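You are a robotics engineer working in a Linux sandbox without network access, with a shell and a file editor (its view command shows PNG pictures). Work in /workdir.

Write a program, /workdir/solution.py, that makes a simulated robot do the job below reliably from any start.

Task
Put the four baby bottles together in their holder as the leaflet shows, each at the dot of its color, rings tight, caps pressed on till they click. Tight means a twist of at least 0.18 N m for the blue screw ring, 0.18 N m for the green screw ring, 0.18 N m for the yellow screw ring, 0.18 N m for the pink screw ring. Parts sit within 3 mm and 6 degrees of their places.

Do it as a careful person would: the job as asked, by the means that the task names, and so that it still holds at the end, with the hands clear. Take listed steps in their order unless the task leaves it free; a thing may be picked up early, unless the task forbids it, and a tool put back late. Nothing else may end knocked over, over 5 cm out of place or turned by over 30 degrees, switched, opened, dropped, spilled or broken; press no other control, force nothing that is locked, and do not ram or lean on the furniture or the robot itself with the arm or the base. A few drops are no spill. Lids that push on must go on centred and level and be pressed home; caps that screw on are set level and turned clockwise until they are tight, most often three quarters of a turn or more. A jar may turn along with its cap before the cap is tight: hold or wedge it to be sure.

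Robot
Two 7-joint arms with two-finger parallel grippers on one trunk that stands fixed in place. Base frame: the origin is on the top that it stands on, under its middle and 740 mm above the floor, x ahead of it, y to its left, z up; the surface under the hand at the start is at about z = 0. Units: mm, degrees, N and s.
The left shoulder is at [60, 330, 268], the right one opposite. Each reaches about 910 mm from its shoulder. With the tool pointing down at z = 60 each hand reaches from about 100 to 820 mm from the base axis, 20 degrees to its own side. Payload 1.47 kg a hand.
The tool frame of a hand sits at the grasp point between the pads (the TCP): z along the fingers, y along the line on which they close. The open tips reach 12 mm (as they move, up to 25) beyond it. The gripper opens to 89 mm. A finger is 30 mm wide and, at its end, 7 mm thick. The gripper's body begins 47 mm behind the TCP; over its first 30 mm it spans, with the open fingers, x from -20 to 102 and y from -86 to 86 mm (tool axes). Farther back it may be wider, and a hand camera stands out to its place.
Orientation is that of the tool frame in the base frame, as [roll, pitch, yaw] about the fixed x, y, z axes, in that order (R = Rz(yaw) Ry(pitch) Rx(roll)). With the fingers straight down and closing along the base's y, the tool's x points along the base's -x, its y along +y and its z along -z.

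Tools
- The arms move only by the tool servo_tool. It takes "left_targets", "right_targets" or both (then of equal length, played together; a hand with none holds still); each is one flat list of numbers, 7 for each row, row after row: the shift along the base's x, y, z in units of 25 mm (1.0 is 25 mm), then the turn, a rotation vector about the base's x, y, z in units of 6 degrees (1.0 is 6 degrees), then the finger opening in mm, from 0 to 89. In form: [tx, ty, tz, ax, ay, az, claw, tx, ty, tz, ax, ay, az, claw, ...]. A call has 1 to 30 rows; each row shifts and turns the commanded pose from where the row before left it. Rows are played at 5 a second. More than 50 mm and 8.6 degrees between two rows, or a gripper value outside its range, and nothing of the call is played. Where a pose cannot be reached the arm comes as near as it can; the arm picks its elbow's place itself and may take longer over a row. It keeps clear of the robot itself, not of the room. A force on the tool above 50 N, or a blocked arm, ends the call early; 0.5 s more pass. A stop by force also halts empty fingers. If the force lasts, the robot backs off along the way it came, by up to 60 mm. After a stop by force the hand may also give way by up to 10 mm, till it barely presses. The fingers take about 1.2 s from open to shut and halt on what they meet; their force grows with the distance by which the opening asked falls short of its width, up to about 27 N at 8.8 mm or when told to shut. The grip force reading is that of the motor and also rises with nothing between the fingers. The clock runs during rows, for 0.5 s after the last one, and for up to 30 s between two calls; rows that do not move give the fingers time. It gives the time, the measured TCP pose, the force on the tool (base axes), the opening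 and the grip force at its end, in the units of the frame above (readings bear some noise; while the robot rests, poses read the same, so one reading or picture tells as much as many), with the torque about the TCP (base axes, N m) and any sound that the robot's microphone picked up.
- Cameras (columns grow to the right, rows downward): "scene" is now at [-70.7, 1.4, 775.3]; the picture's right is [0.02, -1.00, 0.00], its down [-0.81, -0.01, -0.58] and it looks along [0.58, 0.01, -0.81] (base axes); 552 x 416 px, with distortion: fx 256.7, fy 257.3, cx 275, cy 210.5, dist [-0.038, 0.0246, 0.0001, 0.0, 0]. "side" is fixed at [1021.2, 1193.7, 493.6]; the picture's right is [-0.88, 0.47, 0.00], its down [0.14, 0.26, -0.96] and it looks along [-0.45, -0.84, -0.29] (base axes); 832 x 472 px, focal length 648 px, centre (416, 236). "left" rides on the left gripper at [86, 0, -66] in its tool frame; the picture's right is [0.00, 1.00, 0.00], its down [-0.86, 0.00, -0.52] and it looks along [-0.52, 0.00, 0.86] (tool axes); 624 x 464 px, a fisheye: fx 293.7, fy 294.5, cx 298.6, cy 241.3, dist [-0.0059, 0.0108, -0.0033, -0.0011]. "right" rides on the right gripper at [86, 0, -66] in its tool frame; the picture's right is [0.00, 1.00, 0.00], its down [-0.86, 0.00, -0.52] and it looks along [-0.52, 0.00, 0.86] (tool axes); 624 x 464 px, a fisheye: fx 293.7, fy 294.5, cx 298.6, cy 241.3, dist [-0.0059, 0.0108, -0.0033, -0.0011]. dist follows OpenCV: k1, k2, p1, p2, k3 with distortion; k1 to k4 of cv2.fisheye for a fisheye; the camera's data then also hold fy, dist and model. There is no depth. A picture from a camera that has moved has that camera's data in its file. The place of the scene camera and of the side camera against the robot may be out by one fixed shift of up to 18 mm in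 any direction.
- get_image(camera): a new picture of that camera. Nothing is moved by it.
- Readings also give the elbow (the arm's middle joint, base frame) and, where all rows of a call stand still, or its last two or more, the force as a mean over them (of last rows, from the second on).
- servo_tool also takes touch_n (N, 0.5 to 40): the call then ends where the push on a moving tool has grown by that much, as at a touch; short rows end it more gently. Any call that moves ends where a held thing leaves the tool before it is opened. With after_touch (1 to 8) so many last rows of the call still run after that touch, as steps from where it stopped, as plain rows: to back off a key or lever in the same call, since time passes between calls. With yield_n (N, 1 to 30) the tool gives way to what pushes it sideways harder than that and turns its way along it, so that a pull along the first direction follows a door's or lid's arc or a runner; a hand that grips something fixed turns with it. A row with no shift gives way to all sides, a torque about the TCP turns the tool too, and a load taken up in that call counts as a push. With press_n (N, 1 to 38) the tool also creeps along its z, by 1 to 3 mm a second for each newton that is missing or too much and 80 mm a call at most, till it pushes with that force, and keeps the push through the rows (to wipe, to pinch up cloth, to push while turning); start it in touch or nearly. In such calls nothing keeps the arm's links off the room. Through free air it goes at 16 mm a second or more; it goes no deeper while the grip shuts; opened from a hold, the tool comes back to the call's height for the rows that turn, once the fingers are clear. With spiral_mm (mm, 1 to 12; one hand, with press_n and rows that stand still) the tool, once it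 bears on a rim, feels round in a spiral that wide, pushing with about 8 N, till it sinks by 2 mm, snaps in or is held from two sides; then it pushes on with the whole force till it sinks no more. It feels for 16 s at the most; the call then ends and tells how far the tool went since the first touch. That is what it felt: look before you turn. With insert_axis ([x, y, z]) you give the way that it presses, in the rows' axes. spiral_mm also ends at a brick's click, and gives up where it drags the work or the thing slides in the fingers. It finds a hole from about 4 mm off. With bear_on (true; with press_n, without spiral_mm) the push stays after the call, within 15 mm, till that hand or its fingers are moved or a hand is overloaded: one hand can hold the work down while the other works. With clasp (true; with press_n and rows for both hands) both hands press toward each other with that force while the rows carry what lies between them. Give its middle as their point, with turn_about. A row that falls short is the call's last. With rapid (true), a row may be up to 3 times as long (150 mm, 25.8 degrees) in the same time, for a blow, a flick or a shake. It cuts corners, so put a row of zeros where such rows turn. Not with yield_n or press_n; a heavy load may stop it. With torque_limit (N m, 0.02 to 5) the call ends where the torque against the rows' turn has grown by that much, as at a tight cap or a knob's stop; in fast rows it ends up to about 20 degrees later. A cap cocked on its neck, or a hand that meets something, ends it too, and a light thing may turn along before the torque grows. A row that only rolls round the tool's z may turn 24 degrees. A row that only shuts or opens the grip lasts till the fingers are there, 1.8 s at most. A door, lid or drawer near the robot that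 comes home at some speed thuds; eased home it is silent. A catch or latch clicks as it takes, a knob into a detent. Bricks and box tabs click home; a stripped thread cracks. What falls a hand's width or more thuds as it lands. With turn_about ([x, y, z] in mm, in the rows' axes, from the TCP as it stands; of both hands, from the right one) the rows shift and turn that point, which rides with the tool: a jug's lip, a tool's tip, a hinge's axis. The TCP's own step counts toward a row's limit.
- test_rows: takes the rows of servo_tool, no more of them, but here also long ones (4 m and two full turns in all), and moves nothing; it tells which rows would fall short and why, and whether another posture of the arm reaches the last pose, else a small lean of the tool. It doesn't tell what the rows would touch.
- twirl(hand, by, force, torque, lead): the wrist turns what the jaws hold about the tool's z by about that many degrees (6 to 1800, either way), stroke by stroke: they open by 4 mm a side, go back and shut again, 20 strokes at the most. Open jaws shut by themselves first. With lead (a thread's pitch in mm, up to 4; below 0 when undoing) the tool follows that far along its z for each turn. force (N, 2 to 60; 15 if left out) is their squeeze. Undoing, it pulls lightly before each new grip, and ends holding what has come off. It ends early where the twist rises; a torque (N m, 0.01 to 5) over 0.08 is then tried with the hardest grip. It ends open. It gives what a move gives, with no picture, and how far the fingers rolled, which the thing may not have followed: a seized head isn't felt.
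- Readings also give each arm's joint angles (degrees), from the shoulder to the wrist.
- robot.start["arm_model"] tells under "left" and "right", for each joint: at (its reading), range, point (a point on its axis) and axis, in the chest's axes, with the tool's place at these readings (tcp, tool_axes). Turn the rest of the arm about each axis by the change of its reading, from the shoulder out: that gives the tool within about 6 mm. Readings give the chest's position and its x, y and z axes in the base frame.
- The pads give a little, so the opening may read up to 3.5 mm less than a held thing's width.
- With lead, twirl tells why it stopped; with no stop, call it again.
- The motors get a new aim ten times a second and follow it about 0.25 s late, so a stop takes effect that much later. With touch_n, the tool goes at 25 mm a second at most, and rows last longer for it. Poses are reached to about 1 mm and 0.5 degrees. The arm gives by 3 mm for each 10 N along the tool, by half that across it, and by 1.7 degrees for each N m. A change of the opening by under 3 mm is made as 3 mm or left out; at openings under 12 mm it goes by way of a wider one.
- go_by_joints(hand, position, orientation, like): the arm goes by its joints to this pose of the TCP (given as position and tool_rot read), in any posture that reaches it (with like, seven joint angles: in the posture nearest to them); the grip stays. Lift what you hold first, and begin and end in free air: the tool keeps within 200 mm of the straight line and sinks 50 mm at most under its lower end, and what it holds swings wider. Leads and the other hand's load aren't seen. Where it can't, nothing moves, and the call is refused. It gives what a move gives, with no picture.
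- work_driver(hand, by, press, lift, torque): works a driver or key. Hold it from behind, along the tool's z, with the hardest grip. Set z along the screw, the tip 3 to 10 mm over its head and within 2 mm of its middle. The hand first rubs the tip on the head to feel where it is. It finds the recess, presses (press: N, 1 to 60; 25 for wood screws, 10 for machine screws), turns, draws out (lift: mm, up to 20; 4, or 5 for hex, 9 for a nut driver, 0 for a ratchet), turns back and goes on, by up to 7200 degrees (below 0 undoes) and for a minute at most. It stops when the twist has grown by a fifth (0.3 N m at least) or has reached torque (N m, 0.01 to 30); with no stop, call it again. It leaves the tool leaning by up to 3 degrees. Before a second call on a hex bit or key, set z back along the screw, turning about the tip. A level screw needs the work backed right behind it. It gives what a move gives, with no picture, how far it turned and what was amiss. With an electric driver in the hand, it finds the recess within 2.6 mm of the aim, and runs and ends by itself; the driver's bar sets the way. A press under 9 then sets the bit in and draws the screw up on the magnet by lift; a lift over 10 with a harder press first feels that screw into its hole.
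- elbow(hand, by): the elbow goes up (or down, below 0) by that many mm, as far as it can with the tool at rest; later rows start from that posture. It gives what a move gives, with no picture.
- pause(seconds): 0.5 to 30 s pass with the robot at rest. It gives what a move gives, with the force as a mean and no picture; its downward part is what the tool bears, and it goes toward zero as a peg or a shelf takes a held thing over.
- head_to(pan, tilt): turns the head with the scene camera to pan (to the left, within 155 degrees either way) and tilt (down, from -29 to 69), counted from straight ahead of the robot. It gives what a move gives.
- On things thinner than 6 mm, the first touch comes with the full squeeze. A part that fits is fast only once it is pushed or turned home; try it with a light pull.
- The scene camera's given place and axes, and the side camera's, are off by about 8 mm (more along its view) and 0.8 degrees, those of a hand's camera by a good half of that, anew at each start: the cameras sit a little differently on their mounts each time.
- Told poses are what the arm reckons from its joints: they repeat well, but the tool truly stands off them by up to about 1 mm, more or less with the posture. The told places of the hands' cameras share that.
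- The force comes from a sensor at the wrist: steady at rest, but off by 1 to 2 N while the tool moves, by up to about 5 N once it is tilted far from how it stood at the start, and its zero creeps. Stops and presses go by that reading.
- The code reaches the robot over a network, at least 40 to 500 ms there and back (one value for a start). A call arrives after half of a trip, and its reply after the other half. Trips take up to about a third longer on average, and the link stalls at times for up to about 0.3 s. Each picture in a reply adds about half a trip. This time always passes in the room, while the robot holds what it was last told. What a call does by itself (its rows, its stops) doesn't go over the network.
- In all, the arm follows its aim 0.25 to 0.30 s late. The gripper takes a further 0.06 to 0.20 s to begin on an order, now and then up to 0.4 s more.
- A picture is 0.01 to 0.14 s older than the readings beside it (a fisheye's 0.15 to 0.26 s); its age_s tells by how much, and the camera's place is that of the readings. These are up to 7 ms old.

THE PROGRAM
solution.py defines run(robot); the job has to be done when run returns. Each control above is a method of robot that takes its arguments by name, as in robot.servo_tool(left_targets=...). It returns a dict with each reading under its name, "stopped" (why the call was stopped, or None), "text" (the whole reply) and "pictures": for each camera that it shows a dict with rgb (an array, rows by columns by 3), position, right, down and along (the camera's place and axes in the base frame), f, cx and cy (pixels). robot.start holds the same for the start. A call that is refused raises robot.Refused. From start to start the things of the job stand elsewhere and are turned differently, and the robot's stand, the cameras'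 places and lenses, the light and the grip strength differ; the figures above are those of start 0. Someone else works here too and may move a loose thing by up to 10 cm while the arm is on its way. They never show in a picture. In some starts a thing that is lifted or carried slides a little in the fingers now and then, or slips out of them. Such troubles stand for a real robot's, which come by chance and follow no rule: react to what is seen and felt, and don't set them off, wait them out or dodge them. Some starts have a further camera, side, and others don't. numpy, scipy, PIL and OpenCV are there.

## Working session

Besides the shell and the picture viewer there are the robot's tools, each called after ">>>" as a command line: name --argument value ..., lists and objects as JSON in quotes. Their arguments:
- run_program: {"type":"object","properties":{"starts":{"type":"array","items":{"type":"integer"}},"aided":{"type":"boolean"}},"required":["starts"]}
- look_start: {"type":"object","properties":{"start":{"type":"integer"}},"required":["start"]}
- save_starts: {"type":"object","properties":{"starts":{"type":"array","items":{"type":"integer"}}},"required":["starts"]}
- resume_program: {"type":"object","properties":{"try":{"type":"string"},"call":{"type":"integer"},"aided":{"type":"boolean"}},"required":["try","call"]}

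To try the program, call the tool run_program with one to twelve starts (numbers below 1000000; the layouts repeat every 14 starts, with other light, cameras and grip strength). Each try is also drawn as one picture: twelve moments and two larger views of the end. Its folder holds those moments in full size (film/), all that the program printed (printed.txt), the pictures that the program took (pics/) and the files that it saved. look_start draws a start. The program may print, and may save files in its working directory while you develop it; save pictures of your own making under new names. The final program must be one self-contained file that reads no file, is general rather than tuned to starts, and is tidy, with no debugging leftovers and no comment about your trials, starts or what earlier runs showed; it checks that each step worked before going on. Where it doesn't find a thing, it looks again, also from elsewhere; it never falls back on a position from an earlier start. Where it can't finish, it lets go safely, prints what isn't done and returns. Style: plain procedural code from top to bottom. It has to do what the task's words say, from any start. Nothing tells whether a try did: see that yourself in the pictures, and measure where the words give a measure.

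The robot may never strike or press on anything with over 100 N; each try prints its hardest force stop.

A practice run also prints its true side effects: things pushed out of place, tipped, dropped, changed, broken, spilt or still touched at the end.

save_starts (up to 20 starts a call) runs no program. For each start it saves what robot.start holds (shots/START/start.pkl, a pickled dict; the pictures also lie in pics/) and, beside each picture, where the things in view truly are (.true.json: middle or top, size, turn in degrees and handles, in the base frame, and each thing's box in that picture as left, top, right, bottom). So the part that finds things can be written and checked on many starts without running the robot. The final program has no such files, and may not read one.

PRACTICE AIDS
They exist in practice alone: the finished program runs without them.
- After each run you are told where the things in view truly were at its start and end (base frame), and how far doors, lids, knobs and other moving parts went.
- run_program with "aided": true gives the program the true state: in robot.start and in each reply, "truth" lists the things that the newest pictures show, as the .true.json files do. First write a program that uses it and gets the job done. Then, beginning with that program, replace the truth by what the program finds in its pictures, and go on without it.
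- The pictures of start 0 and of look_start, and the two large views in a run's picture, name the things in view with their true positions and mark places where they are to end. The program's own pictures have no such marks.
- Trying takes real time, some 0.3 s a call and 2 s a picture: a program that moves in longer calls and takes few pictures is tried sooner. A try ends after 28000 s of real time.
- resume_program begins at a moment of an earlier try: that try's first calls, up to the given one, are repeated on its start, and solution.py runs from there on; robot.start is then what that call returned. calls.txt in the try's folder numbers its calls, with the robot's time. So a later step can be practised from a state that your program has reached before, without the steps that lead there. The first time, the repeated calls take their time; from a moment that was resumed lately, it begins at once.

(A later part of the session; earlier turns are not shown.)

```bash
cd /workdir && ls && wc -l src/*.py && cat build.sh && cat src/head.py src/motion.py
```

```text
Q3.pkl
add.py
build.sh
cal0.py
data.py
dev.py
e1.py
e10.py
e11.py
e2.py
e3.py
e4.py
e5.py
e6.py
e7.py
e8.py
e9.py
ed.py
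kin.py
lg.sh
lib_dev.py
mk.sh
opt.py
pics
py
rc.sh
runs
shots
sm.sh
solution.py
src
start0
t1.py
t10.py
t2.py
t3.py
t4.py
t5.py
t6.py
t7.py
t8.py
t9.py
v
vr.py
vw.py
   40 src/collect.py
   86 src/debug.py
   96 src/fallen.py
   99 src/head.py
  692 src/job.py
  302 src/motion.py
  162 src/vision.py
 1477 total
#!/bin/bash
cd /workdir; cat src/head.py src/motion.py src/vision.py src/fallen.py src/job.py "$@" > solution.py; python3 -m py_compile solution.py; rm -rf __pycache__
"""Assemble four baby bottles in their holder: bottles, vent tubes, nipples, rings, caps."""
import collections
import functools
import itertools

import cv2
import numpy as np
from scipy.optimize import least_squares
from scipy.spatial.transform import Rotation

HANDS = ("left", "right")
SIDE = {"left": 1, "right": -1}
OTHER = {"left": "right", "right": "left"}
SHOULDER = {"left": np.array([60.0, 330.0, 268.0]), "right": np.array([60.0, -330.0, 268.0])}
UP = np.array([0.0, 0.0, 1.0])
OPEN = 88.0
PARK_Z = 320.0
SAFE_Z = 200.0
# Distances from an arm's foot: the least and the most at which it works, below which its wrist has to be flipped,
# up to which it can push firmly, and within which it is in the other arm's way.
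NEAREST = 130.0
REACH = 700.0
CRAMPED = 240.0
STRONG = 650.0
FOREIGN = 200.0
# Joint angles in the usual posture and with the wrist flipped, the tool being at one and the same place.
USUAL = np.array([0.0, -40.0, 0.0, 143.0, 0.0, 77.0, 50.0])
FLIPPED = np.array([-60.0, -15.0, 49.0, 118.0, -168.0, -72.0, -146.0])

COLOURS = ("pink", "yellow", "green", "blue")
# Hue (from, to) and saturation (from, to) of each tint, after white balance.
TINTS = {"pink": (-60, 10, 0.2, 9), "yellow": (43, 70, 0.5, 9), "green": (80, 165, 0.2, 9), "blue": (190, 240, 0.22, 9),
         "cream": (28, 65, 0.12, 0.65), "white": (-60, 300, 0, 0.28), "pale": (-60, 300, 0, 0.55)}
# The edges that a round thing shows from above. Each is the outline round some circles (radius, height over its foot).
EDGES = {
    "well": [[(32.8, 22)], [(27.4, 22)]],
    "bottle": [[(26.2, 0), (27.3, 3.5), (27.1, 73.5), (20.4, 100)], [(20.2, 100)], [(17.2, 100)]],
    "tube": [[(20.2, 71.7), (20.2, 73.2)], [(9.7, 76.9)]],
    "nipple": [[(20, 1.2), (20.4, 2.7)], [(13.9, 3.2), (14, 13.7), (11, 20.2), (5, 28.2), (4.8, 34.2), (2.5, 37)]],
    "ring": [[(25.8, 0), (26.4, 10), (23.2, 18.5)], [(23.4, 18.5)], [(14.3, 18.5)]],
    "cap": [[(26, 0.8), (26.7, 19.8), (25, 29.8), (20.5, 39.3), (15.5, 44.8), (6, 46.8)]],
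}
# The cut (radius, height) through each part's wall, and the tilts at which it comes to rest after a fall.
WALLS = {
    "bottle": [(0, 0), (25, 0), (27.2, 3), (27.2, 73.5), (25, 79), (20.3, 84), (20.3, 100), (17.2, 100), (17.2, 80), (0, 80)],
    "tube": [(0, 0), (3.5, 0), (3.5, 65), (17.3, 65), (17.3, 70), (20.2, 70), (20.2, 73), (9.3, 73), (9.3, 77), (0, 77)],
    "nipple": [(11, 0), (20.3, 0), (20.3, 3), (14, 3), (14, 13), (11, 20), (5.5, 28), (5.3, 33), (2.5, 36.5), (0, 37), (0, 24), (11, 13)],
    "ring": [(20.5, 0), (26.2, 0), (26.2, 11), (23.3, 11), (23.3, 17.5), (14.8, 17.5), (14.8, 16), (20.5, 16)],
    "cap": [(0, 0), (26.2, 0), (26.2, 19), (25, 29), (20.5, 39), (15.5, 44), (6, 46.5), (0, 46.5)],
}
RESTS = {"bottle": (0, 90), "tube": (0, 80, 100, 180), "nipple": (0, 30, 90, 115, 140), "ring": (0, 20, 90, 160, 180),
         "cap": (0, 20, 95, 118, 180)}
# How well a part that shows clearly matches a picture: lying, and with its axis upright.
MATCHES = {"bottle": (1.05, 1.05), "tube": (0.85, 1.45), "nipple": (1.3, 1.45), "ring": (1.1, 1.5), "cap": (1.25, 1.45)}
# The heights over its foot at which a fallen part may be gripped, the best first.
WAISTS = {"bottle": (58.0, 42.0, 26.0), "tube": (79.0,), "nipple": (10.0,), "ring": (10.0,), "cap": (18.0,)}
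# Balls (x, y, z, radius) in the tool's axes that fill the gripper, its camera and the wrist.
HAND = [(0, -58, -58, 22), (0, 58, -58, 22), (0, 0, -80, 38), (86, 0, -66, 27), (0, 0, -120, 50), (0, 0, -170, 50), (0, 0, -230, 55)]
# The tool's leans (camera side up) with which a part can be set down, and with which it can be passed to the other hand.
LEANS = (-25.0, 60.0)
PASSING = (140.0, 200.0)
MEETING = np.array([430.0, 0.0, 300.0])
# A circle (radius, height) on which a thing shows its tint.
SKIN = {"bottle": (22, 80), "tube": (13, 73), "nipple": (7, 12), "ring": (19, 18), "cap": (12, 30)}
PLATE_Z = 10.0
WELL_Z = 32.0
DOT_RADIUS = 6.0
DOT_Z = 10.8
DOT_PITCH = 84.7
DOT_TO_WELL = 41.6
# The parts in the leaflet's order. height: foot to top; depth: foot to TCP in the grip; wide, shut: openings asked
# before and in the grip; gap: opening that results; hover, carry: TCP heights; meet, seat: height of the foot where
# the part first bears on the one below, and where it ends.
PARTS = {
    "bottle": dict(height=100, depth=70.0, wide=72, shut=0, gap=52.8, hover=175, carry=200, lead=30, meet=10.0, seat=10.0, under="well"),
    "tube": dict(height=78, depth=98.0, wide=34, shut=0, gap=20.1, hover=165, carry=238, lead=76, meet=42.7, seat=40.0, under="bottle"),
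    "nipple": dict(height=36, depth=28.8, wide=44, shut=18, gap=19.5, hover=105, carry=200, lead=10, meet=117.4, seat=113.0, under="tube"),
    "ring": dict(height=18.5, depth=24.0, wide=68, shut=0, gap=51.9, hover=100, carry=200, lead=44, meet=107.5, seat=99.0, under="nipple"),
    "cap": dict(height=46, depth=32.5, wide=70, shut=46, gap=50.4, hover=115, carry=205, lead=40, meet=113.0, seat=112.0, under="ring"),
}
# Scores from which on a fallen part counts as found: at once, and after everything has been searched.
CERTAIN = 0.82
LIKELY = 0.72
SLIDE = 9.0
DEEPEST = 32.0
FLANGE_DROP = 13.0
FIRM = 40.0
THREAD = 4.0
TWIST = 0.24
RING_STEP = 46.5
LEDGE_GRIP = 36.2

state = {"aim": {}, "grip": {}, "mount": {}, "heard": [], "views": collections.deque(maxlen=24)}


class Trouble(Exception):
    """A step did not go as it should."""


# ---------------------------------------------------------------- moving the arms

def turn(vector):
    """Rotation matrix of a rotation vector in degrees."""
    return Rotation.from_rotvec(np.radians(vector)).as_matrix()


def upright(yaw, lean=0.0):
    """Tool orientation with the fingers down and the camera toward the given bearing, its side raised by the lean."""
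    return turn(yaw * UP) @ turn([0.0, 180.0 - lean, 0.0]) @ np.diag([-1.0, -1.0, 1.0])


def bearing(vector):
    return np.degrees(np.arctan2(vector[1], vector[0]))


def heading(angle):
    return np.array([np.cos(np.radians(angle)), np.sin(np.radians(angle))])


def wrap(angle):
    return (angle + 180.0) % 360.0 - 180.0


def at(xy, z):
    return np.array([xy[0], xy[1], z], float)


def apart(one, other):
    """Level distance between places."""
    return np.linalg.norm(one[..., :2] - other[..., :2], axis=-1)


def reading(hand, name):
    return np.array(state["last"][f"{hand}_{name}"], float)


def pose(hand):
    return reading(hand, "position"), Rotation.from_euler("xyz", reading(hand, "tool_rot"), degrees=True).as_matrix()


def tip(gap):
    """How far the fingertips reach beyond the TCP at this opening."""
    return np.sqrt(55.0 ** 2 - (gap / 2 - 9.0) ** 2) - 30.0


def holding():
    """Whether the fingers still hold what they took."""
    if not state["held"]:
        return False
    hand = state["held"]["hand"]
    gap = reading(hand, "finger_gap")
    return gap > state["held"]["gap"] - 5.0 and (reading(hand, "grasp_force") > 1.0 or gap > state["grip"][hand] + 1.0)


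def carrying(hand):
    return bool(state["held"]) and state["held"]["hand"] == hand


def note(reply):
    """Keep the readings and sounds of a call, and see that nothing was lost in it. Returns why it stopped, or None."""
    state["last"] = reply
    state["heard"] += [line for line in reply["text"].split("\n") if line.startswith("heard")]
    if state["held"] and not holding():
        state["left at"] = reading(state["held"]["hand"], "position")
        raise Trouble(f"the {state['held']['kind']} slipped out")
    return reply["stopped"]


def play(hand, poses, **options):
    """Lead the commanded pose through poses. Returns why it stopped, or None."""
    rows = []
    for position, rotation in poses:
        before, facing = state["aim"][hand]
        spin = np.degrees(Rotation.from_matrix(rotation @ facing.T).as_rotvec())
        count = int(np.linalg.norm(position - before) / 48.0) + 1
        rows += [[*(position - before) / (25.0 * count), *spin / (6.0 * count), state["grip"][hand]]] * count
        state["aim"][hand] = position, rotation
    for first in range(0, len(rows), 30):
        targets = [float(value) for row in rows[first:first + 30] for value in row]
        if note(state["robot"].servo_tool(**{f"{hand}_targets": targets}, **options)):
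            state["aim"][hand] = pose(hand)
            return state["last"]["stopped"]
    return None


def line(hand, position, rotation=None, step=30.0, rest=0):
    """Poses along the straight way from the commanded pose, and some at rest at its end."""
    start, facing = state["aim"][hand]
    rotation = facing if rotation is None else rotation
    spin = np.degrees(Rotation.from_matrix(rotation @ facing.T).as_rotvec())
    count = int(max(np.linalg.norm(position - start) / step, np.linalg.norm(spin) / 8.0)) + 1
    shares = np.minimum(np.arange(1, count + rest + 1) / count, 1.0)
    return [(start + (position - start) * share, turn(spin * share) @ facing) for share in shares]


def move(hand, position, rotation=None, step=30.0, rest=0, **options):
    """Move straight through free air, making up for what the arm stood off its aim."""
    state["aim"][hand] = pose(hand)
    return play(hand, line(hand, position, rotation, step, rest), **options)


def around(hand, radius, angle, z):
    """A place by its distance and bearing from the arm's foot."""
    return at(SHOULDER[hand][:2] + radius * heading(angle), z)


def within(hand, place, near=NEAREST, far=REACH):
    """The place, brought to between these distances from the arm's foot, and into reach at its height."""
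    far = min(far, 74.0 + np.sqrt(645.0 ** 2 - (place[2] - 21.0) ** 2))
    return around(hand, np.clip(apart(place, SHOULDER[hand]), near, far), bearing(place - SHOULDER[hand]), place[2])


def reaches(hand, place):
    return NEAREST - 12.0 < apart(place, SHOULDER[hand]) < REACH and apart(place, SHOULDER[OTHER[hand]]) > FOREIGN


def cramped(hand, place):
    """Close to its own foot the arm has to work with the wrist flipped outward."""
    return apart(place, SHOULDER[hand]) < CRAMPED


def flipped(hand):
    return reading(hand, "joint angles")[5] < 0.0


def yaw_range(hand, place):
    """The least and the greatest yaw that suit the wrist at this place."""
    middle = bearing(place - SHOULDER[hand])
    if not cramped(hand, place):
        return middle - 80.0, middle + 80.0
    widest = np.clip((apart(place, SHOULDER[hand]) - 92.0) * 1.33, 30.0, 130.0)
    return tuple(sorted(middle + SIDE[hand] * np.array([20.0, widest])))


def swing(hand, position, yaw, height):
    """Rise, swing round the arm's own foot at a safe height, and sink to a place in free air."""
    start, facing = state["aim"][hand] = pose(hand)
    foot = SHOULDER[hand]
    wrist = 0.0 if flipped(hand) else SIDE[hand] * reading(hand, "joint angles")[6]
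    angles = np.array([bearing(start - foot), bearing(position - foot)])
    radii = np.array([apart(start, foot), apart(position, foot)])
    yaws = angles + [wrist + wrap(bearing(facing[:, 0]) - angles[0] - wrist), wrap(yaw - angles[1])]
    heights = np.maximum([start[2], position[2]], height)
    poses = line(hand, at(start, heights[0]), upright(yaws[0]), 40.0)
    length = np.linalg.norm([np.ptp(radii), np.ptp(heights), radii.max() * np.radians(np.ptp(angles))])
    count = int(max(length / 40.0, np.ptp(yaws) / 8.0)) + 1
    for share in np.arange(1, count + 1) / count:
        angle, radius, z, spin = (ends[0] + (ends[1] - ends[0]) * share for ends in (angles, radii, heights, yaws))
        poses.append((around(hand, radius, angle, z), upright(spin)))
    count = int((heights[1] - position[2]) / 30.0) + 1
    poses += [(at(position, z), upright(yaw)) for z in np.linspace(heights[1], position[2], count + 1)[1:]]
    stopped = play(hand, [(within(hand, place, 0.0), rotation) for place, rotation in poses + poses[-1:]])
    if stopped or np.linalg.norm(reading(hand, "position") - position) > 6.0:
        raise Trouble(f"the {hand} hand did not get to {position.round()}: {stopped or 'out of reach'}")


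def tool_at(hand, joints):
    """The tool's pose at these joint angles."""
    model = state["model"][hand]
    position, rotation = np.array(model["tcp"]), np.array(model["tool_axes"]).T
    for zero, point, axis, angle in reversed(list(zip(model["at"], model["point"], model["axis"], joints))):
        spin = turn((angle - zero) * np.array(axis))
        position, rotation = point + spin @ (position - point), spin @ rotation
    return position + state["last"]["chest position"], rotation


def by_joints(hand, position, rotation, joints):
    """Go to a pose in the posture nearest to these joint angles; False if the robot refuses."""
    angles = Rotation.from_matrix(rotation).as_euler("xyz", degrees=True)
    try:
        stopped = note(state["robot"].go_by_joints(hand=hand, position=position.tolist(), orientation=angles.tolist(), like=joints.tolist()))
    except state["robot"].Refused:
        return False
    state["aim"][hand] = position, rotation
    if stopped:
        raise Trouble(f"the {hand} hand did not get to {position.round()}: {stopped}")
    return True


def glide(hand, position, rotation):
    """Go through free air to a pose with the elbow upright over the arm's line; False if that cannot be done."""
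    def misses(joints):
        place, facing = tool_at(hand, joints)
        return np.r_[place - position, 200.0 * Rotation.from_matrix(facing @ rotation.T).as_rotvec(), 0.02 * joints[2]]

    outward, start = bearing(position - SHOULDER[hand]), reading(hand, "joint angles")
    wrist = SIDE[hand] * wrap(bearing(rotation[:, 0]) - outward)
    guess = [-38.0, 10.0, 154.0, -170.0, -63.0, wrist - 200.0] if flipped(hand) else [0.0, 0.0, 120.0, 0.0, 60.0, wrist]
    limits = np.transpose(state["model"][hand]["range"]) + [[4.0], [-4.0]]
    goal = least_squares(misses, np.clip([-SIDE[hand] * outward, *guess], *limits), bounds=limits).x
    stages = np.linspace(start, goal, int(abs(goal[0] - start[0]) / 80.0) + 2)[1:-1]
    return all(by_joints(hand, *tool_at(hand, joints), joints) for joints in stages) and by_joints(hand, position, rotation, goal)


def change_posture(hand, start, goal, height):
    """Take the arm from one posture to the other in the free air ahead of it, in shorter steps where a long one is refused."""
    position, rotation = tool_at(hand, start)
    if not by_joints(hand, position, rotation, start):
        swing(hand, position, bearing(rotation[:, 0]), height)
    start, share, step = reading(hand, "joint angles"), 0.0, 0.125 if carrying(hand) else 1.0
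    while share < 1.0:
        joints = start + (goal - start) * min(share + step, 1.0)
        if by_joints(hand, *tool_at(hand, joints), joints):
            share += step
        elif step > 0.02:
            step /= 2.0
        else:
            raise Trouble(f"the {hand} arm could not change its posture")


def travel(hand, position, yaw, height=SAFE_Z, work=None):
    """Bring the hand to a position, in the posture for the place where it is to work, its elbow not sticking out."""
    flip = cramped(hand, position if work is None else work)
    if reading(hand, "position")[2] < height - 5.0 or abs(reading(hand, "finger_gap") - state["grip"][hand]) > 3.0 and not carrying(hand):
        rise(hand, height)
    if not flipped(hand) and abs(reading(hand, "joint angles")[2]) > 40.0:
        note(state["robot"].elbow(hand=hand, by=150.0))
    if flipped(hand) != flip:
        change_posture(hand, *((USUAL, FLIPPED) if flip else (FLIPPED, USUAL)), height)
    above = within(hand, at(position, max(position[2], height)))
    arrived = glide(hand, above, upright(yaw)) or flip and all(glide(hand, place, upright(yaw)) for place in (within(hand, above, 190.0), above))
    if not arrived or position[2] < height:
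        swing(hand, within(hand, position), yaw, height)


def tilt_to(hand, position, rotation):
    """Bring the tool to a pose close by that may lean far."""
    if rotation[2, 2] < -0.99 or not glide(hand, position, rotation):
        move(hand, position, rotation, step=15.0, rest=1)


def roll(hand, yaw):
    """Turn the wrist alone to this yaw."""
    position, rotation = state["aim"][hand]
    middle = bearing(position - SHOULDER[hand])
    by = wrap(yaw - middle) - wrap(bearing(rotation[:, 0]) - middle)
    angles = np.linspace(0.0, by, int(abs(by) / 23.0) + 2)[1:]
    play(hand, [(position, turn(-angle * rotation[:, 2]) @ rotation) for angle in [*angles, by]])


def fingers(hand, gap):
    """Open or shut the fingers; returns the opening that they come to."""
    state["grip"][hand] = gap
    play(hand, [state["aim"][hand]] * 2)
    return float(reading(hand, "finger_gap"))


def park(hand):
    place = around(hand, 380.0, SIDE[hand] * 14.0, PARK_Z)
    if np.linalg.norm(reading(hand, "position") - place) > 10.0:
        travel(hand, place, 0.0, 260.0)


def sink(hand, goal, guard, slowly=0.0):
    """Go down to the goal, the last stretch slowly; True if the hand met something on the way."""
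    rotation = state["aim"][hand][1]
    if 0.0 < slowly < reading(hand, "position")[2] - goal[2] and move(hand, goal + slowly * UP, rotation, step=5.0, touch_n=guard):
        return True
    return bool(move(hand, goal, rotation, step=1.5 if slowly else 5.0, rest=1, touch_n=guard))


def rise(hand, z):
    position, rotation = pose(hand)
    return move(hand, at(position, max(z, position[2])), upright(bearing(rotation[:, 0])), step=20.0)


def give(hand):
    """How far the tool shifts (mm) and tilts (degrees) for each newton that pushes it up."""
    position, elbow = reading(hand, "position"), reading(hand, "elbow")
    wrist = position + at((-76.0 if flipped(hand) else 76.0) * heading(bearing(elbow - position)), 247.0)
    shift, tilt = 0.28 * UP, np.zeros(3)
    for joint, softness in ((SHOULDER[hand], 1.04), (elbow, 0.77), (wrist, 3.64)):
        lever = (position - joint) / 1000.0
        bend = softness * np.cross(lever, UP)
        shift, tilt = shift + np.cross(bend, lever), tilt + np.degrees(bend / 1000.0)
    return shift, tilt


def loaded(hand, position, yaw, force):
    """The aim that keeps the tool upright at this place while it pushes down with this force."""
    shift, tilt = give(hand)
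    return position - force * shift, turn(-force * tilt) @ upright(yaw)


def press(hand, position, yaw, force, zero):
    """Push straight down from a place in touch; returns the place from which that push holds."""
    for goal in (force,) * 5 if force < 25.0 else (22.0, force, force, force, force):
        if play(hand, line(hand, *loaded(hand, position, yaw, goal), step=3.0, rest=2)):
            raise Trouble("the push was stopped")
        missing = goal - (reading(hand, "ft_force")[2] - zero)
        if goal == force and abs(missing) < 2.0:
            break
        position = position - np.clip(missing * give(hand)[0][2], -3.0, 3.0) * UP
    return position


def ease(hand, position, yaw):
    """Take the push off."""
    play(hand, line(hand, position, upright(yaw), step=5.0, rest=1))
```

```bash
cd /workdir && cat src/job.py
```

```text
# ---------------------------------------------------------------- finding the holder and the parts

def dot_rows(view, order):
    """Sets of dots that lie in a row as the holder's do, each as {number in the row: (pixel, place)}."""
    found = view.setdefault("dots", None) or dots(view)
    view["dots"] = found
    for first, last in itertools.combinations(range(4), 2):
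        for (_, one), (_, other) in itertools.product(found[order[first]], found[order[last]]):
            if abs(apart(one, other) / (last - first) - DOT_PITCH) < (5.0 if view["trusted"] else 13.0):
                places = one + np.outer(np.arange(4) - first, other - one) / (last - first)
                yield {k: dot for k in range(4) for dot in found[order[k]] if apart(dot[1], places[k]) < 4.0}


def wells_from(view, row):
    """The four wells and the bearing from them to their dots, reckoned from the dot nearest to the camera."""
    angle = bearing(row[min(row)][1] - row[max(row)][1]) - 90.0
    nearest = min(row, key=lambda k: apart(row[k][1], view["eye"]))
    places = row[nearest][1] + np.outer(nearest - np.arange(4), at(DOT_PITCH * heading(angle + 90.0), 0.0))
    return places - at(DOT_TO_WELL * heading(angle), 0.0), wrap(angle)


def wells_match(view, row):
    """How well wells show beside this row of four dots, the camera's height being judged by the row's length."""
    scale = 3.0 * DOT_PITCH / apart(row[0][1], row[3][1])
    view = dict(view, eye=at(view["eye"], DOT_Z + scale * (view["eye"][2] - DOT_Z)))
    row = {k: (pixel, unproject(view, pixel, DOT_Z)) for k, (pixel, _) in row.items()}
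    return np.mean([fit(view, "well", place, 4.0)[1] for place in wells_from(view, row)[0]])


def spot_holder(view):
    """Note where the holder is and, the first time, the order of its colours; returns the dots seen."""
    if "order" not in state:
        options = [(wells_match(view, row), order)
                   for order in itertools.permutations(COLOURS) for row in list(dot_rows(view, order))[:1] if len(row) == 4]
        if not options or max(options)[0] < 0.5:
            return None
        state["order"] = max(options)[1]
    row = max(dot_rows(view, state["order"]), key=len, default={})
    if len(row) < 3:
        return None
    state["wells"], state["facing"] = wells_from(view, row)
    return row


def well(colour):
    return state["wells"][state["order"].index(colour)]


def survey():
    """Yield views of the table from one place after another."""
    for hand, radius, angle in (("left", 400, -8), ("right", 380, -10), ("right", 500, 28), ("left", 500, -30),
                                ("right", 340, 45), ("left", 340, -45), ("right", 520, 0), ("left", 460, 10)):
        state["grip"][hand] = OPEN
        try:
            park(OTHER[hand])
            travel(hand, around(hand, radius, angle, PARK_Z), 0.0)
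        except Trouble:
            withdraw()
        state["views"].append(look(hand))
        yield state["views"][-1]


def find_holder():
    if not any(spot_holder(view) for view in survey()):
        raise Trouble("the holder was not found")


def calibrate(hand):
    """Find how the camera really sits on the hand, from the holder's dots seen from three sides."""
    park(OTHER[hand])
    for _ in range(3):
        facing, seen = state["facing"], []
        middle = state["wells"].mean(0)[:2] + 41.0 * heading(facing) + SIDE[hand] * 40.0 * heading(facing + 90.0)
        for z, yaw in ((240.0, 60.0), (240.0, -60.0), (280.0, 0.0), (150.0, 0.0)):
            travel(hand, within(hand, at(middle, z), 260.0, 620.0), facing + yaw)
            view = look(hand)
            seen += [(view, k, pixel) for k, (pixel, _) in (spot_holder(view) or {}).items()]

        def misses(guess):
            places = at(guess[6:8], DOT_Z) - np.outer(np.arange(4), at(DOT_PITCH * heading(guess[8] + 90.0), 0.0))
            off = [project(mounted(view, guess[:6]), places[k]) - pixel for view, k, pixel in seen]
            return np.concatenate([*off, guess[:3] * 0.04, guess[3:6] * 0.3])

        if len(seen) >= 12:
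            first = state["wells"][0][:2] + DOT_TO_WELL * heading(state["facing"])
            best = least_squares(misses, np.r_[np.zeros(6), first, state["facing"]])
            if best.fun[:-6].std() < 0.7:
                state["mount"][hand] = best.x[:6]
                return
        else:
            find_holder()
    raise Trouble(f"the {hand} camera could not be calibrated")


def tint_of(kind, colour):
    return {"tube": "white", "nipple": "cream"}.get(kind, colour)


def loose(place):
    """Whether a part could be waiting at this place."""
    return apart(state["wells"], place).min() > 55.0 and any(reaches(hand, place) for hand in HANDS)


def sightings(kind, colour):
    """Yield places where the part may stand: first from the latest views, the clearest first, then from new ones."""
    tint, latest = tint_of(kind, colour), list(state["views"])[::-1]
    for least, views in ((0.8, latest), (0.5, latest), (0.5, survey())):
        for view in views:
            if (kind, tint) not in view["hits"]:
                view["hits"][kind, tint] = search(view, kind, tint)
            hits = [(min(score, 0.85) + score / 10 - apart(place, well(colour)) / 2000.0, place)
                    for score, place in view["hits"][kind, tint] if score > least and loose(place)]
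            for _, place in sorted(hits, key=lambda hit: -hit[0]):
                if all(other != kind or apart(place, gone) > 30.0 for other, gone in view["gone"]):
                    yield place


def forget(kind, place):
    """The views taken so far are out of date at this place."""
    for view in state["views"]:
        view["gone"].append((kind, place))


def clear_yaw(hand, place, wish, low):
    """The yaw nearest to the wish that suits the wrist and, for a low grip, keeps the gripper off the bottles."""
    def merit(yaw):
        x, y = ((state["wells"] - place) @ upright(yaw))[:, :2].T
        gaps = np.hypot(np.maximum(np.abs(x - 41.0) - 61.0, 0.0), np.maximum(np.abs(y) - 86.0, 0.0))
        return low * min(gaps.min(), 50.0) - abs(wrap(yaw - wish)) / 10.0

    least, most = yaw_range(hand, place)
    more = 0.0 if cramped(hand, place) else 40.0
    return max(np.arange(least - more, most + more, 2.0), key=merit)


def close_look(hand, kind, guesses, yaw):
    """Look at the part from just above it; returns the guess of its foot that both views bear out best, or None."""
    part = PARTS[kind]
    above = within(hand, guesses[0][0] + (part["height"] + tip(part["wide"]) + 12.0) * UP)
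    move(hand, above, upright(yaw), step=10.0, rest=1, touch_n=6.0)
    view = look(hand)
    fits = [(*fit(view, kind, guess, 3.0), guess, before) for guess, before in guesses]
    place, score, *_ = max(fits, key=lambda item: item[1] + item[3] - apart(item[0], item[2]) / 10.0 + item[0][2] / 100.0)
    return place if score > 0.6 else None


def hover(hand, kind, colour, place, wish):
    """Look for the part near the place, and go just above it; returns its foot, or None."""
    part, tint = PARTS[kind], tint_of(kind, colour)
    state["grip"][hand] = part["wide"]
    for _ in range(4):
        yaw = clear_yaw(hand, place, wish, part["depth"] < 60)
        travel(hand, at(place[:2] - 20.0 * heading(yaw), part["hover"]), yaw, work=place)
        view = look(hand)
        state["views"].append(view)
        spot_holder(view)
        hits = [(score if tint in COLOURS else min(score, 0.8) - apart(spot, place) / 1000.0, spot)
                for score, spot in search(view, kind, tint, place, 130.0) if score > 0.55 and loose(spot)]
        if not hits:
            return None
        spot = max(hits, key=lambda hit: hit[0])[1]
        if apart(spot, place) < 15.0:
            foot = close_look(hand, kind, fit_heights(view, kind, spot), yaw)
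            if foot is not None:
                return foot
        if not reaches(hand, spot):
            return None
        place = spot
    return None


def overlook(hand, colour, z=SAFE_Z):
    """A view from above this well, wherever the holder now is, and the yaw for work there."""
    for _ in range(3):
        park(OTHER[hand])
        place = well(colour)
        least, most = yaw_range(hand, place)
        yaw = np.clip(state["facing"], least + 5.0, most - 5.0)
        travel(hand, at(place[:2] - 30.0 * heading(yaw), z), yaw, z, place)
        view = look(hand)
        if not spot_holder(view):
            if holding():
                travel(hand, within(hand, at(place[:2] - 30.0 * heading(yaw), PARK_Z), 260.0, 620.0), yaw)
                spot_holder(look(hand))
            else:
                find_holder()
        elif apart(well(colour), place) < 12.0:
            return view, yaw
    raise Trouble("the holder is not in sight")


def on_top(view, kind, colour, level="seat"):
    """Where this kind of part shows as the topmost one in the well, or None."""
    if kind == "well":
        place, score = fit(view, kind, at(well(colour), PLATE_Z), 3.0)
        return place if score > 0.7 else None
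    under = PARTS[kind]["under"]
    place, score = fit(view, kind, at(well(colour), PARTS[kind][level]), 3.0)
    rival = fit(view, under, at(well(colour), PARTS[under]["seat"] if under in PARTS else PLATE_Z), 3.0)[1]
    return place if score > max(0.7, rival - 0.2) else None


# ---------------------------------------------------------------- handling the parts

def width(kind):
    return 2.0 * max(WALLS[kind])[0]


def take(hand, kind, foot, least, most):
    """Shut the fingers on the part and note how it sits in them; they open again unless they hold something that wide."""
    wide, gap = state["grip"][hand], fingers(hand, PARTS[kind]["shut"])
    position, rotation = pose(hand)
    before, state["held"] = state["held"], {"hand": hand, "kind": kind, "gap": gap, "lean": 0.0, **free_spot(hand),
                                            "foot": (foot - position) @ rotation * [1.0, 0.0, 1.0]}
    if holding() and least < gap < most:
        state["tried"] = []
        return True
    state["held"] = before
    fingers(hand, wide)
    return False


def pick(hand, kind, place):
    part = PARTS[kind]
    goal = within(hand, place + part["depth"] * UP)
    if kind == "tube":
        sink(hand, goal - 3.0 * UP, 3.0, 7.0)
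        felt = reading(hand, "position")[2]
        move(hand, at(goal, felt + 0.8))
        blocked = abs(felt - goal[2]) > 2.5
    else:
        blocked = sink(hand, goal, 6.0)
    if blocked or not take(hand, kind, place, part["gap"] - 4.2, part["gap"] + 4.2):
        raise Trouble(f"the fingers did not get round the {kind}")
    state["held"].update(origin=place, yaw=bearing(pose(hand)[1][:, 0]))
    state["taken at"] = place
    forget(kind, place)
    rise(hand, part["carry"])


def let_go():
    hand, gap = state["held"]["hand"], state["held"]["gap"]
    state["held"], state["left at"] = None, reading(hand, "position")
    fingers(hand, gap + 14.0)
    rise(hand, SAFE_Z)


def put_back():
    """Set the held part down at its resting place."""
    held = state["held"]
    hand, rotation = held["hand"], upright(held["yaw"], held["lean"])
    goal = held["origin"] - rotation @ held["foot"]
    above = at(goal, PARTS[held["kind"]]["carry"])
    travel(hand, above, held["yaw"], work=held["origin"])
    tilt_to(hand, above, rotation)
    sink(hand, goal - 8.0 * UP, 3.0, 18.0)
    let_go()
    state["views"].append(look(hand))


def free_spot(hand):
    """A resting place on the table beyond the holder, and the yaw along the holder with which the hand leans clear."""
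    ahead = (state["facing"] + 90.0) % 180.0 - 90.0
    return {"origin": at(state["wells"].mean(0)[:2] + 112.0 * heading(ahead), 0.0), "yaw": ahead - SIDE[hand] * 90.0}


def withdraw():
    """After trouble, get the hands up and clear, with what they still hold."""
    if not holding():
        state["held"] = None
    for hand in HANDS:
        state["aim"][hand] = pose(hand)
        if carrying(hand):
            rise(hand, PARTS[state["held"]["kind"]]["carry"])
        elif reading(hand, "position")[2] < SAFE_Z - 10.0:
            if reading(hand, "grasp_force") > 1.0 and reading(hand, "finger_gap") > 5.0:
                fingers(hand, min(reading(hand, "finger_gap") + 12.0, OPEN))
            rise(hand, SAFE_Z)


def hand_for(place, colour):
    """The hand that best reaches this place and, if possible, the well; the other one makes way."""
    hand = min(HANDS, key=lambda h: (not reaches(h, place), not reaches(h, well(colour)), cramped(h, place),
                                     cramped(h, well(colour)), apart(SHOULDER[h], place)))
    park(OTHER[hand])
    return hand


def fetch(kind, colour, wish):
    """Find a part that stands as it should and take it up; False if there is none."""
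    for place in itertools.islice(sightings(kind, colour), 6):
        hand = hand_for(place, colour)
        forget(kind, place)
        seen = hover(hand, kind, colour, place, wish)
        if seen is not None:
            pick(hand, kind, seen)
            return True
        forget(kind, place)
    return False


# ---------------------------------------------------------------- standing a fallen part up

def stack_tops():
    """The height of what stands in each well."""
    unders = [PARTS[state["next"][colour]]["under"] if state["next"][colour] else "cap" for colour in state["order"]]
    return np.array([PARTS[under]["seat"] + PARTS[under]["height"] if under in PARTS else WELL_Z for under in unders])


def landing_spots(kind, middle, span, step):
    """Places near the middle on which such a part may have landed: table, boards, empty wells, bottles that wait for it."""
    level = grid(at(middle, 0.0), span, step)
    gaps = apart(level[:, None], state["wells"])
    spots = [level[gaps[:, stack_tops() > WELL_Z].min(1, initial=np.inf) > 35.0] + PLATE_Z / 2 * UP]
    for gap, colour in zip(gaps.T, state["order"]):
        if state["next"][colour] == kind:
            spots.append(level[gap < 42.0] + (WELL_Z if kind == "bottle" else PARTS[kind]["meet"]) * UP)
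    spots = np.concatenate(spots)
    return spots[np.min([apart(spots, SHOULDER[hand]) for hand in HANDS], 0) < REACH]


def inspect(kind, colour, place):
    """Look at a place from three sides; returns the likeliest poses of the part there as (score, middle, axis, views).

    A tube may also have slid back into its stand. A doubtful pose is given up after three grips in vain."""
    hand, views = min(HANDS, key=lambda h: (cramped(OTHER[h], place), abs(apart(SHOULDER[h], place) - 450.0))), []
    park(OTHER[hand])
    state["grip"][hand] = OPEN
    outward, holder = bearing(place - SHOULDER[hand]), state["wells"].mean(0)[:2]
    offset = place[:2] - 20.0 * heading(outward) - holder
    z = SAFE_Z if abs(offset @ heading(state["facing"])) < 140.0 else 260.0
    above = within(hand, at(holder + unit(offset) * min(np.linalg.norm(offset), 400.0), z), 340.0, 660.0)
    travel(hand, above, outward - 65.0, z)
< truncated lines 334-383 >
...y * (gap / 2 + 4.0), tip(gap - 14.0) - 4.0, 4.0) for y in (-1.0, 1.0) for x in (-11.0, 11.0)]
    balls = np.array(HAND + fingertips)
    return positions[:, None] + balls[:, :3] @ rotations.transpose(0, 2, 1), balls[:, 3]


def clearance(centres, radii, floor, things):
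    """How far each set of balls keeps off the floor and off the cylinders."""
    gaps = np.maximum(centres[..., 2:] - things[:, 3], apart(centres[:, :, None], things) - things[:, 2]).min(2)
    return (np.minimum(gaps, centres[..., 2] - floor) - radii).min(1)


def grips(kind, middle, axis):
    """Tool poses for grips across the part from above or aslant, and how far each lies off the best hold."""
    choices = np.meshgrid(np.arange(36), np.radians(np.arange(-175.0, 181.0, 5.0)), np.arange(0.0, 28.0, 3.0), WAISTS[kind])
    rolls, leans, backs, heights = (values.reshape(-1, 1) for values in choices)
    closing = spokes(36)[rolls[:, 0], :2] @ np.linalg.svd([axis])[2][1:]
    pointing = np.sin(leans) * np.cross(axis, closing) - np.cos(leans) * axis
    positions = middle + (heights - PARTS[kind]["height"] / 2) * axis - backs * pointing
    rotations = np.stack([np.cross(closing, pointing), closing, pointing], -1)
    depths = ((PARTS[kind]["height"] - heights) * np.cos(leans) - backs)[:, 0]
    fit_for_use = (pointing[:, 2] < -0.5) & (np.abs(closing[:, 2]) < 0.7) & (depths < DEEPEST)
    return positions[fit_for_use], rotations[fit_for_use], (backs + (WAISTS[kind][0] - heights) / 3.0)[fit_for_use, 0]


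def lean_for(rotations, axis):
    """The tool's lean at which a part that is gripped in this way stands upright, from -160 to 200 degrees."""
    return wrap(np.degrees(np.arctan2(rotations[..., 0] @ axis, -rotations[..., 2] @ axis)) - 20.0) + 20.0


def plan_grip(hand, kind, middle, axis, things):
    """The pose for a grip that is clear of all else, has not failed before, and lets the part be stood up best."""
    positions, rotations, off = grips(kind, middle, axis)
    centres, radii = hand_balls(positions, rotations, width(kind) + 14.0)
    floor = middle[2] - rest_height(kind, axis[2])[0]
    clear = np.min([clearance(centres - back * rotations[:, None, :, 2], radii, floor, things) for back in (0.0, 40.0)], 0)
    lean = lean_for(rotations, axis)
    tilt = np.abs(lean - np.clip(lean, *LEANS))
    if kind in ("ring", "cap"):
        tilt = np.minimum(tilt, 40.0 + 0.3 * np.abs(lean - 180.0) + 100.0 * (lean < PASSING[0]))
    slant = np.degrees(np.arccos(np.minimum(-rotations[:, 2, 2], 1.0)))
    least, most = yaw_range(hand, middle)
    wrist = np.abs(wrap(bearing(rotations[..., 0].T) - (least + most) / 2))
    twisted = wrist > (most - least) / 2 + (0.0 if cramped(hand, middle) else 70.0)
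    merit = (30.0 * np.minimum(clear, 2.0) - tilt - 0.3 * slant - 5.0 * np.maximum(slant - 35.0, 0.0)
             - 50.0 * np.abs(rotations[:, 2, 1]) - 0.5 * off - 0.02 * wrist - 500.0 * twisted)
    for position, rotation in state["tried"]:
        failed = hand_balls(position[None], rotation[None], width(kind) + 14.0)[0][0]
        fingertips = np.linalg.norm(centres[:, -4:, None] - failed[-4:], axis=-1).min(2).mean(1)
        merit -= 8.0 * np.maximum(12.0 - fingertips, 0.0) + np.maximum(60.0 - np.linalg.norm(centres[:, 3] - failed[3], axis=-1), 0.0)
    return positions[merit.argmax()], rotations[merit.argmax()]


def pick_fallen(hand, kind, middle, axis, things):
    """Take the part as it rests; returns the tool's lean at which it would stand upright."""
    part = PARTS[kind]
    goal, rotation = plan_grip(hand, kind, middle, axis, things)
    state["tried"].append((goal, rotation))
    start = goal - 40.0 * rotation[:, 2]
    state["grip"][hand] = width(kind) + 14.0
    travel(hand, at(start, SAFE_Z + 20.0), bearing(rotation[:, 0]), work=middle)
    tilt_to(hand, at(start, SAFE_Z + 20.0), rotation)
    if sink(hand, start, 4.0) or move(hand, goal, rotation, step=3.0, rest=1, touch_n=4.0):
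        move(hand, reading(hand, "position") - rotation[:, 2], rotation)
    position, rotation = pose(hand)
    if np.linalg.norm(position - goal) > 14.0 or not take(hand, kind, middle - part["height"] / 2 * axis, part["gap"] - 7.0, width(kind) + 3.0):
        move(hand, position - 40.0 * rotation[:, 2], rotation, step=10.0)
        raise Trouble(f"the fingers did not get round the fallen {kind}")
    state["held"]["lean"] = np.clip(lean_for(rotation, axis), *LEANS)
    move(hand, at(position, part["carry"]), rotation, step=20.0)
    return lean_for(rotation, axis)


def turn_over(lean):
    """Pass a ring or cap that is held from below to the other hand, which takes it from its top."""
    giver, kind, foot = (state["held"][key] for key in ("hand", "kind", "foot"))
    taker, part = OTHER[giver], PARTS[kind]
    across, yaws = np.array([0.0, SIDE[taker], 0.0]), {giver: 90.0 * SIDE[taker], taker: 0.0}
    offered, facing = upright(yaws[giver], lean - 90.0), turn([-yaws[giver], 0.0, 0.0]) @ upright(0.0)
    travel(giver, MEETING - 100.0 * across, yaws[giver], MEETING[2])
    move(giver, MEETING - offered @ foot, offered, rest=2)
    place = reading(giver, "position") + pose(giver)[1] @ foot
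    state["grip"][taker] = part["wide"] + 6.0
    travel(taker, place + 200.0 * across, 0.0, MEETING[2])
    move(taker, place + 110.0 * across, facing, rest=1)
    move(taker, place + part["depth"] * across, facing, step=5.0, rest=1, touch_n=6.0)
    near = np.linalg.norm(reading(taker, "position") - place) < part["depth"] + 6.0
    if near and take(taker, kind, place, part["gap"] - 7.0, width(kind) + 3.0):
        fingers(giver, part["wide"] + 6.0)
    for hand in (taker, giver) if state["held"]["hand"] == giver else (giver, taker):
        position, rotation = pose(hand)
        move(hand, position - 80.0 * rotation[:, 2], rotation, step=15.0)
        move(hand, MEETING + [0.0, 170.0 * SIDE[hand], 0.0], upright(yaws[hand]))
    park(OTHER[state["held"]["hand"]])


def recover(kind, colour, wish):
    """Find a part that has fallen, if need be stand it up on the free spot, and take it."""
    for _ in range(4):
        middle, axis, views = find_fallen(kind, colour)
        hand, state["left at"] = hand_for(middle, colour), middle
        standing = axis[2] > 0.985 and apart(state["wells"], middle).min() > 70.0
        if standing and len(state["tried"]) % 2 == 0:
            state["tried"].append(pose(hand))
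            seen = hover(hand, kind, colour, middle, wish)
            if seen is not None:
                return pick(hand, kind, seen)
        lean = pick_fallen(hand, kind, middle, axis, obstacles(views, middle))
        if (standing or kind == "tube") and abs(lean - state["held"]["lean"]) < 4.0:
            return None
        if kind in ("ring", "cap") and lean > PASSING[0] - 3.0:
            turn_over(lean)
        put_back()
    raise Trouble(f"the {kind} could not be stood up")


# ---------------------------------------------------------------- putting the bottles together

def lower(hand, kind, goal):
    """Lower the held part till it bears, feeling to each side if it stops early; returns how far it stays short."""
    bottom = goal - (0.0 if kind == "nipple" else SLIDE) * UP
    if not sink(hand, goal + 4.0 * UP, 12.0 if kind in ("bottle", "ring") else 4.0):
        sink(hand, bottom, 5.0, 0.0 if kind in ("bottle", "ring") else 30.0)
    for aside in (*2.0 * spokes(4), np.zeros(3)):
        z = reading(hand, "position")[2]
        if z < goal[2] + 3.0 or kind in ("bottle", "nipple"):
            break
        move(hand, at(goal + aside, z + 3.0), state["aim"][hand][1], rest=1)
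        sink(hand, bottom + aside, 5.0, 30.0)
    return reading(hand, "position")[2] - goal[2]


def set_on(colour):
    """Set the held part on what stands in this well, and let go."""
    hand, kind = state["held"]["hand"], state["held"]["kind"]
    part = PARTS[kind]
    view, yaw = overlook(hand, colour, part["carry"])
    target = on_top(view, part["under"], colour)
    if target is None:
        raise Trouble(f"the place for the {kind} does not show")
    rotation = upright(state["held"]["yaw"] if state["held"]["lean"] > 20.0 else yaw, state["held"]["lean"])
    by_flange = kind == "tube" and state["held"]["gap"] > 30.0
    goal = at(target, part["meet"] + FLANGE_DROP * by_flange) - rotation @ state["held"]["foot"]
    tilt_to(hand, at(goal, reading(hand, "position")[2]), rotation)
    move(hand, goal + part["lead"] * UP, rotation, step=15.0, rest=1)
    short = lower(hand, kind, goal)
    if short > SLIDE:
        raise Trouble(f"the {kind} met something {short:.0f} mm over its place")
    if short < 1.0 - SLIDE:
        raise Trouble(f"the {kind} met nothing at its place")
    let_go()


def press_home(hand, kind, axis, yaw):
    """Push a tube or a cap home with the shut fingertips."""
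    part = PARTS[kind]
    home = part["seat"] + part["height"] + tip(0.0)
    fingers(hand, 0.0)
    move(hand, at(axis, home + 12.0), upright(yaw), step=15.0, rest=2)
    zero = reading(hand, "ft_force")[2]
    sink(hand, at(axis, home - 4.0), 4.0, 10.0)
    position = at(axis, reading(hand, "position")[2])
    press(hand, position, yaw, FIRM, zero)
    z = reading(hand, "position")[2]
    ease(hand, position, yaw)
    rise(hand, SAFE_Z)
    if z > home + 1.0 or (kind == "cap" and not any("snap" in sound for sound in state["heard"])):
        raise Trouble(f"the {kind} did not go home")


def regrip(hand, axis, z, yaw):
    """Open, roll back to this yaw and take the ring by its upper step, the fingertips just over its ledge."""
    fingers(hand, 58.0)
    roll(hand, yaw)
    for _ in range(4):
        if move(hand, at(axis, z), upright(yaw), step=5.0, rest=1, touch_n=10.0):
            break
        gap = fingers(hand, 0.0)
        if abs(gap - RING_STEP) < 2.5:
            return z
        fingers(hand, 58.0)
        z += 2.0 if gap > RING_STEP else -3.0
    raise Trouble("the fingers did not close on the ring")


def stroke(hand, position, yaw, end, force, zero):
    """Push the gripped ring down and turn it from one yaw to the other; returns why it stopped and how far it sank."""
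    position = press(hand, position, yaw, force, zero)
    before = reading(hand, "position")[2]
    angles = np.linspace(0.0, end - yaw, int(abs(end - yaw) / 8.0) + 2)[1:]
    path = [loaded(hand, position + THREAD * angle / 360.0 * UP, yaw + angle, force) for angle in angles]
    stopped = play(hand, path, torque_limit=TWIST)
    z = reading(hand, "position")[2]
    if not stopped:
        ease(hand, at(position, z), end)
    return stopped, before - z


def screw_ring(hand, colour, axis):
    """Turn the ring down till it is tight. The push keeps the bottle from turning along."""
    least, most = yaw_range(hand, axis)
    tight = PARTS["ring"]["seat"] + LEDGE_GRIP
    state["grip"][hand] = 58.0
    move(hand, at(axis, SAFE_Z - 20.0), step=15.0, rest=2)
    zero = reading(hand, "ft_force")[2]
    for _ in range(int(1200.0 / (most - least))):
        z = regrip(hand, axis, state["ring"][colour] + LEDGE_GRIP, most)
        last = z - THREAD * (most - least) / 360.0 < tight + 1.5
        stopped, sunk = stroke(hand, at(axis, z), most, least, FIRM if last else 20.0, zero)
        state["ring"][colour] = z - sunk - LEDGE_GRIP
        if stopped and "torque" in stopped and z - sunk < tight + 2.0:
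            fingers(hand, 58.0)
            rise(hand, SAFE_Z)
            return
    raise Trouble("the ring did not come tight")


def fasten(hand, kind, colour):
    """See that the part is on its bottle and make it fast; False if it is not there."""
    if not reaches(hand, well(colour)) or (kind in ("tube", "ring", "cap") and apart(SHOULDER[hand], well(colour)) > STRONG):
        hand = OTHER[hand]
    state["grip"][hand] = max(state["grip"][hand], 58.0)
    view, yaw = overlook(hand, colour)
    axis = on_top(view, kind, colour, "seat" if kind == "nipple" else "meet")
    if axis is not None and kind == "ring":
        screw_ring(hand, colour, axis)
    if axis is not None and kind in ("tube", "cap"):
        press_home(hand, kind, axis, yaw)
    return axis is not None


def bring(kind, colour, wish):
    """Get the part into a hand that reaches its well, if need be by way of the free spot."""
    for _ in range(2):
        if state["left at"] is not None or not fetch(kind, colour, wish):
            recover(kind, colour, wish)
        hand = state["held"]["hand"]
        if reaches(hand, well(colour)):
            return
        origin = free_spot(hand)["origin"]
        state["held"].update(origin=origin, yaw=clear_yaw(hand, origin, state["facing"], True))
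        put_back()
    raise Trouble(f"no hand gets the {kind} to the {colour} well")


def empty_hands():
    withdraw()
    if holding():
        put_back()


def mount(kind, colour):
    """Fetch one part, set it on its bottle and make it fast, trying again after trouble; returns what went wrong, or None."""
    state.update({"heard": [], "tried": [], "taken at": None, "left at": None})
    hand, placed, wrong = None, False, []
    while len(wrong) < 12 and wrong.count(f"the {kind} was not found") < 2:
        try:
            if wrong:
                withdraw()
            if holding() and len(wrong) % 2 == 0:
                placed = False
                put_back()
            if holding() or not placed:
                if not holding():
                    bring(kind, colour, 40.0 * (len(wrong) // 2))
                hand, placed = state["held"]["hand"], True
                state["ring"][colour] = PARTS["ring"]["meet"]
                set_on(colour)
            placed = fasten(hand, kind, colour)
            if placed:
                return None
            wrong.append(f"the {kind} does not show on its bottle")
        except (Trouble, state["robot"].Refused) as trouble:
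            wrong.append(str(trouble))
    empty_hands()
    return wrong[-1]


def assemble():
    find_holder()
    for hand in HANDS[::-1]:
        calibrate(hand)
    for kind, following in zip(PARTS, [*PARTS, None][1:]):
        for number in (3, 0, 2, 1):
            colour = state["order"][number]
            if state["next"][colour] == kind:
                wrong = mount(kind, colour)
                if wrong:
                    print(f"{colour} bottle: {wrong}")
                else:
                    state["next"][colour] = following


def stand_clear():
    empty_hands()
    for hand in HANDS:
        park(hand)


def run(robot):
    state.update(robot=robot, last=robot.start, model=robot.start["arm_model"], held=None, next=dict.fromkeys(COLOURS, "bottle"), ring={})
    for hand in HANDS:
        state["grip"][hand], state["aim"][hand] = OPEN, pose(hand)
    for step in (assemble, stand_clear):
        try:
            step()
        except (Trouble, robot.Refused) as trouble:
            print(f"stopped: {trouble}")
    for colour, kind in state["next"].items():
        if kind:
            print(f"not done: the {colour} bottle, from its {kind} on")
```

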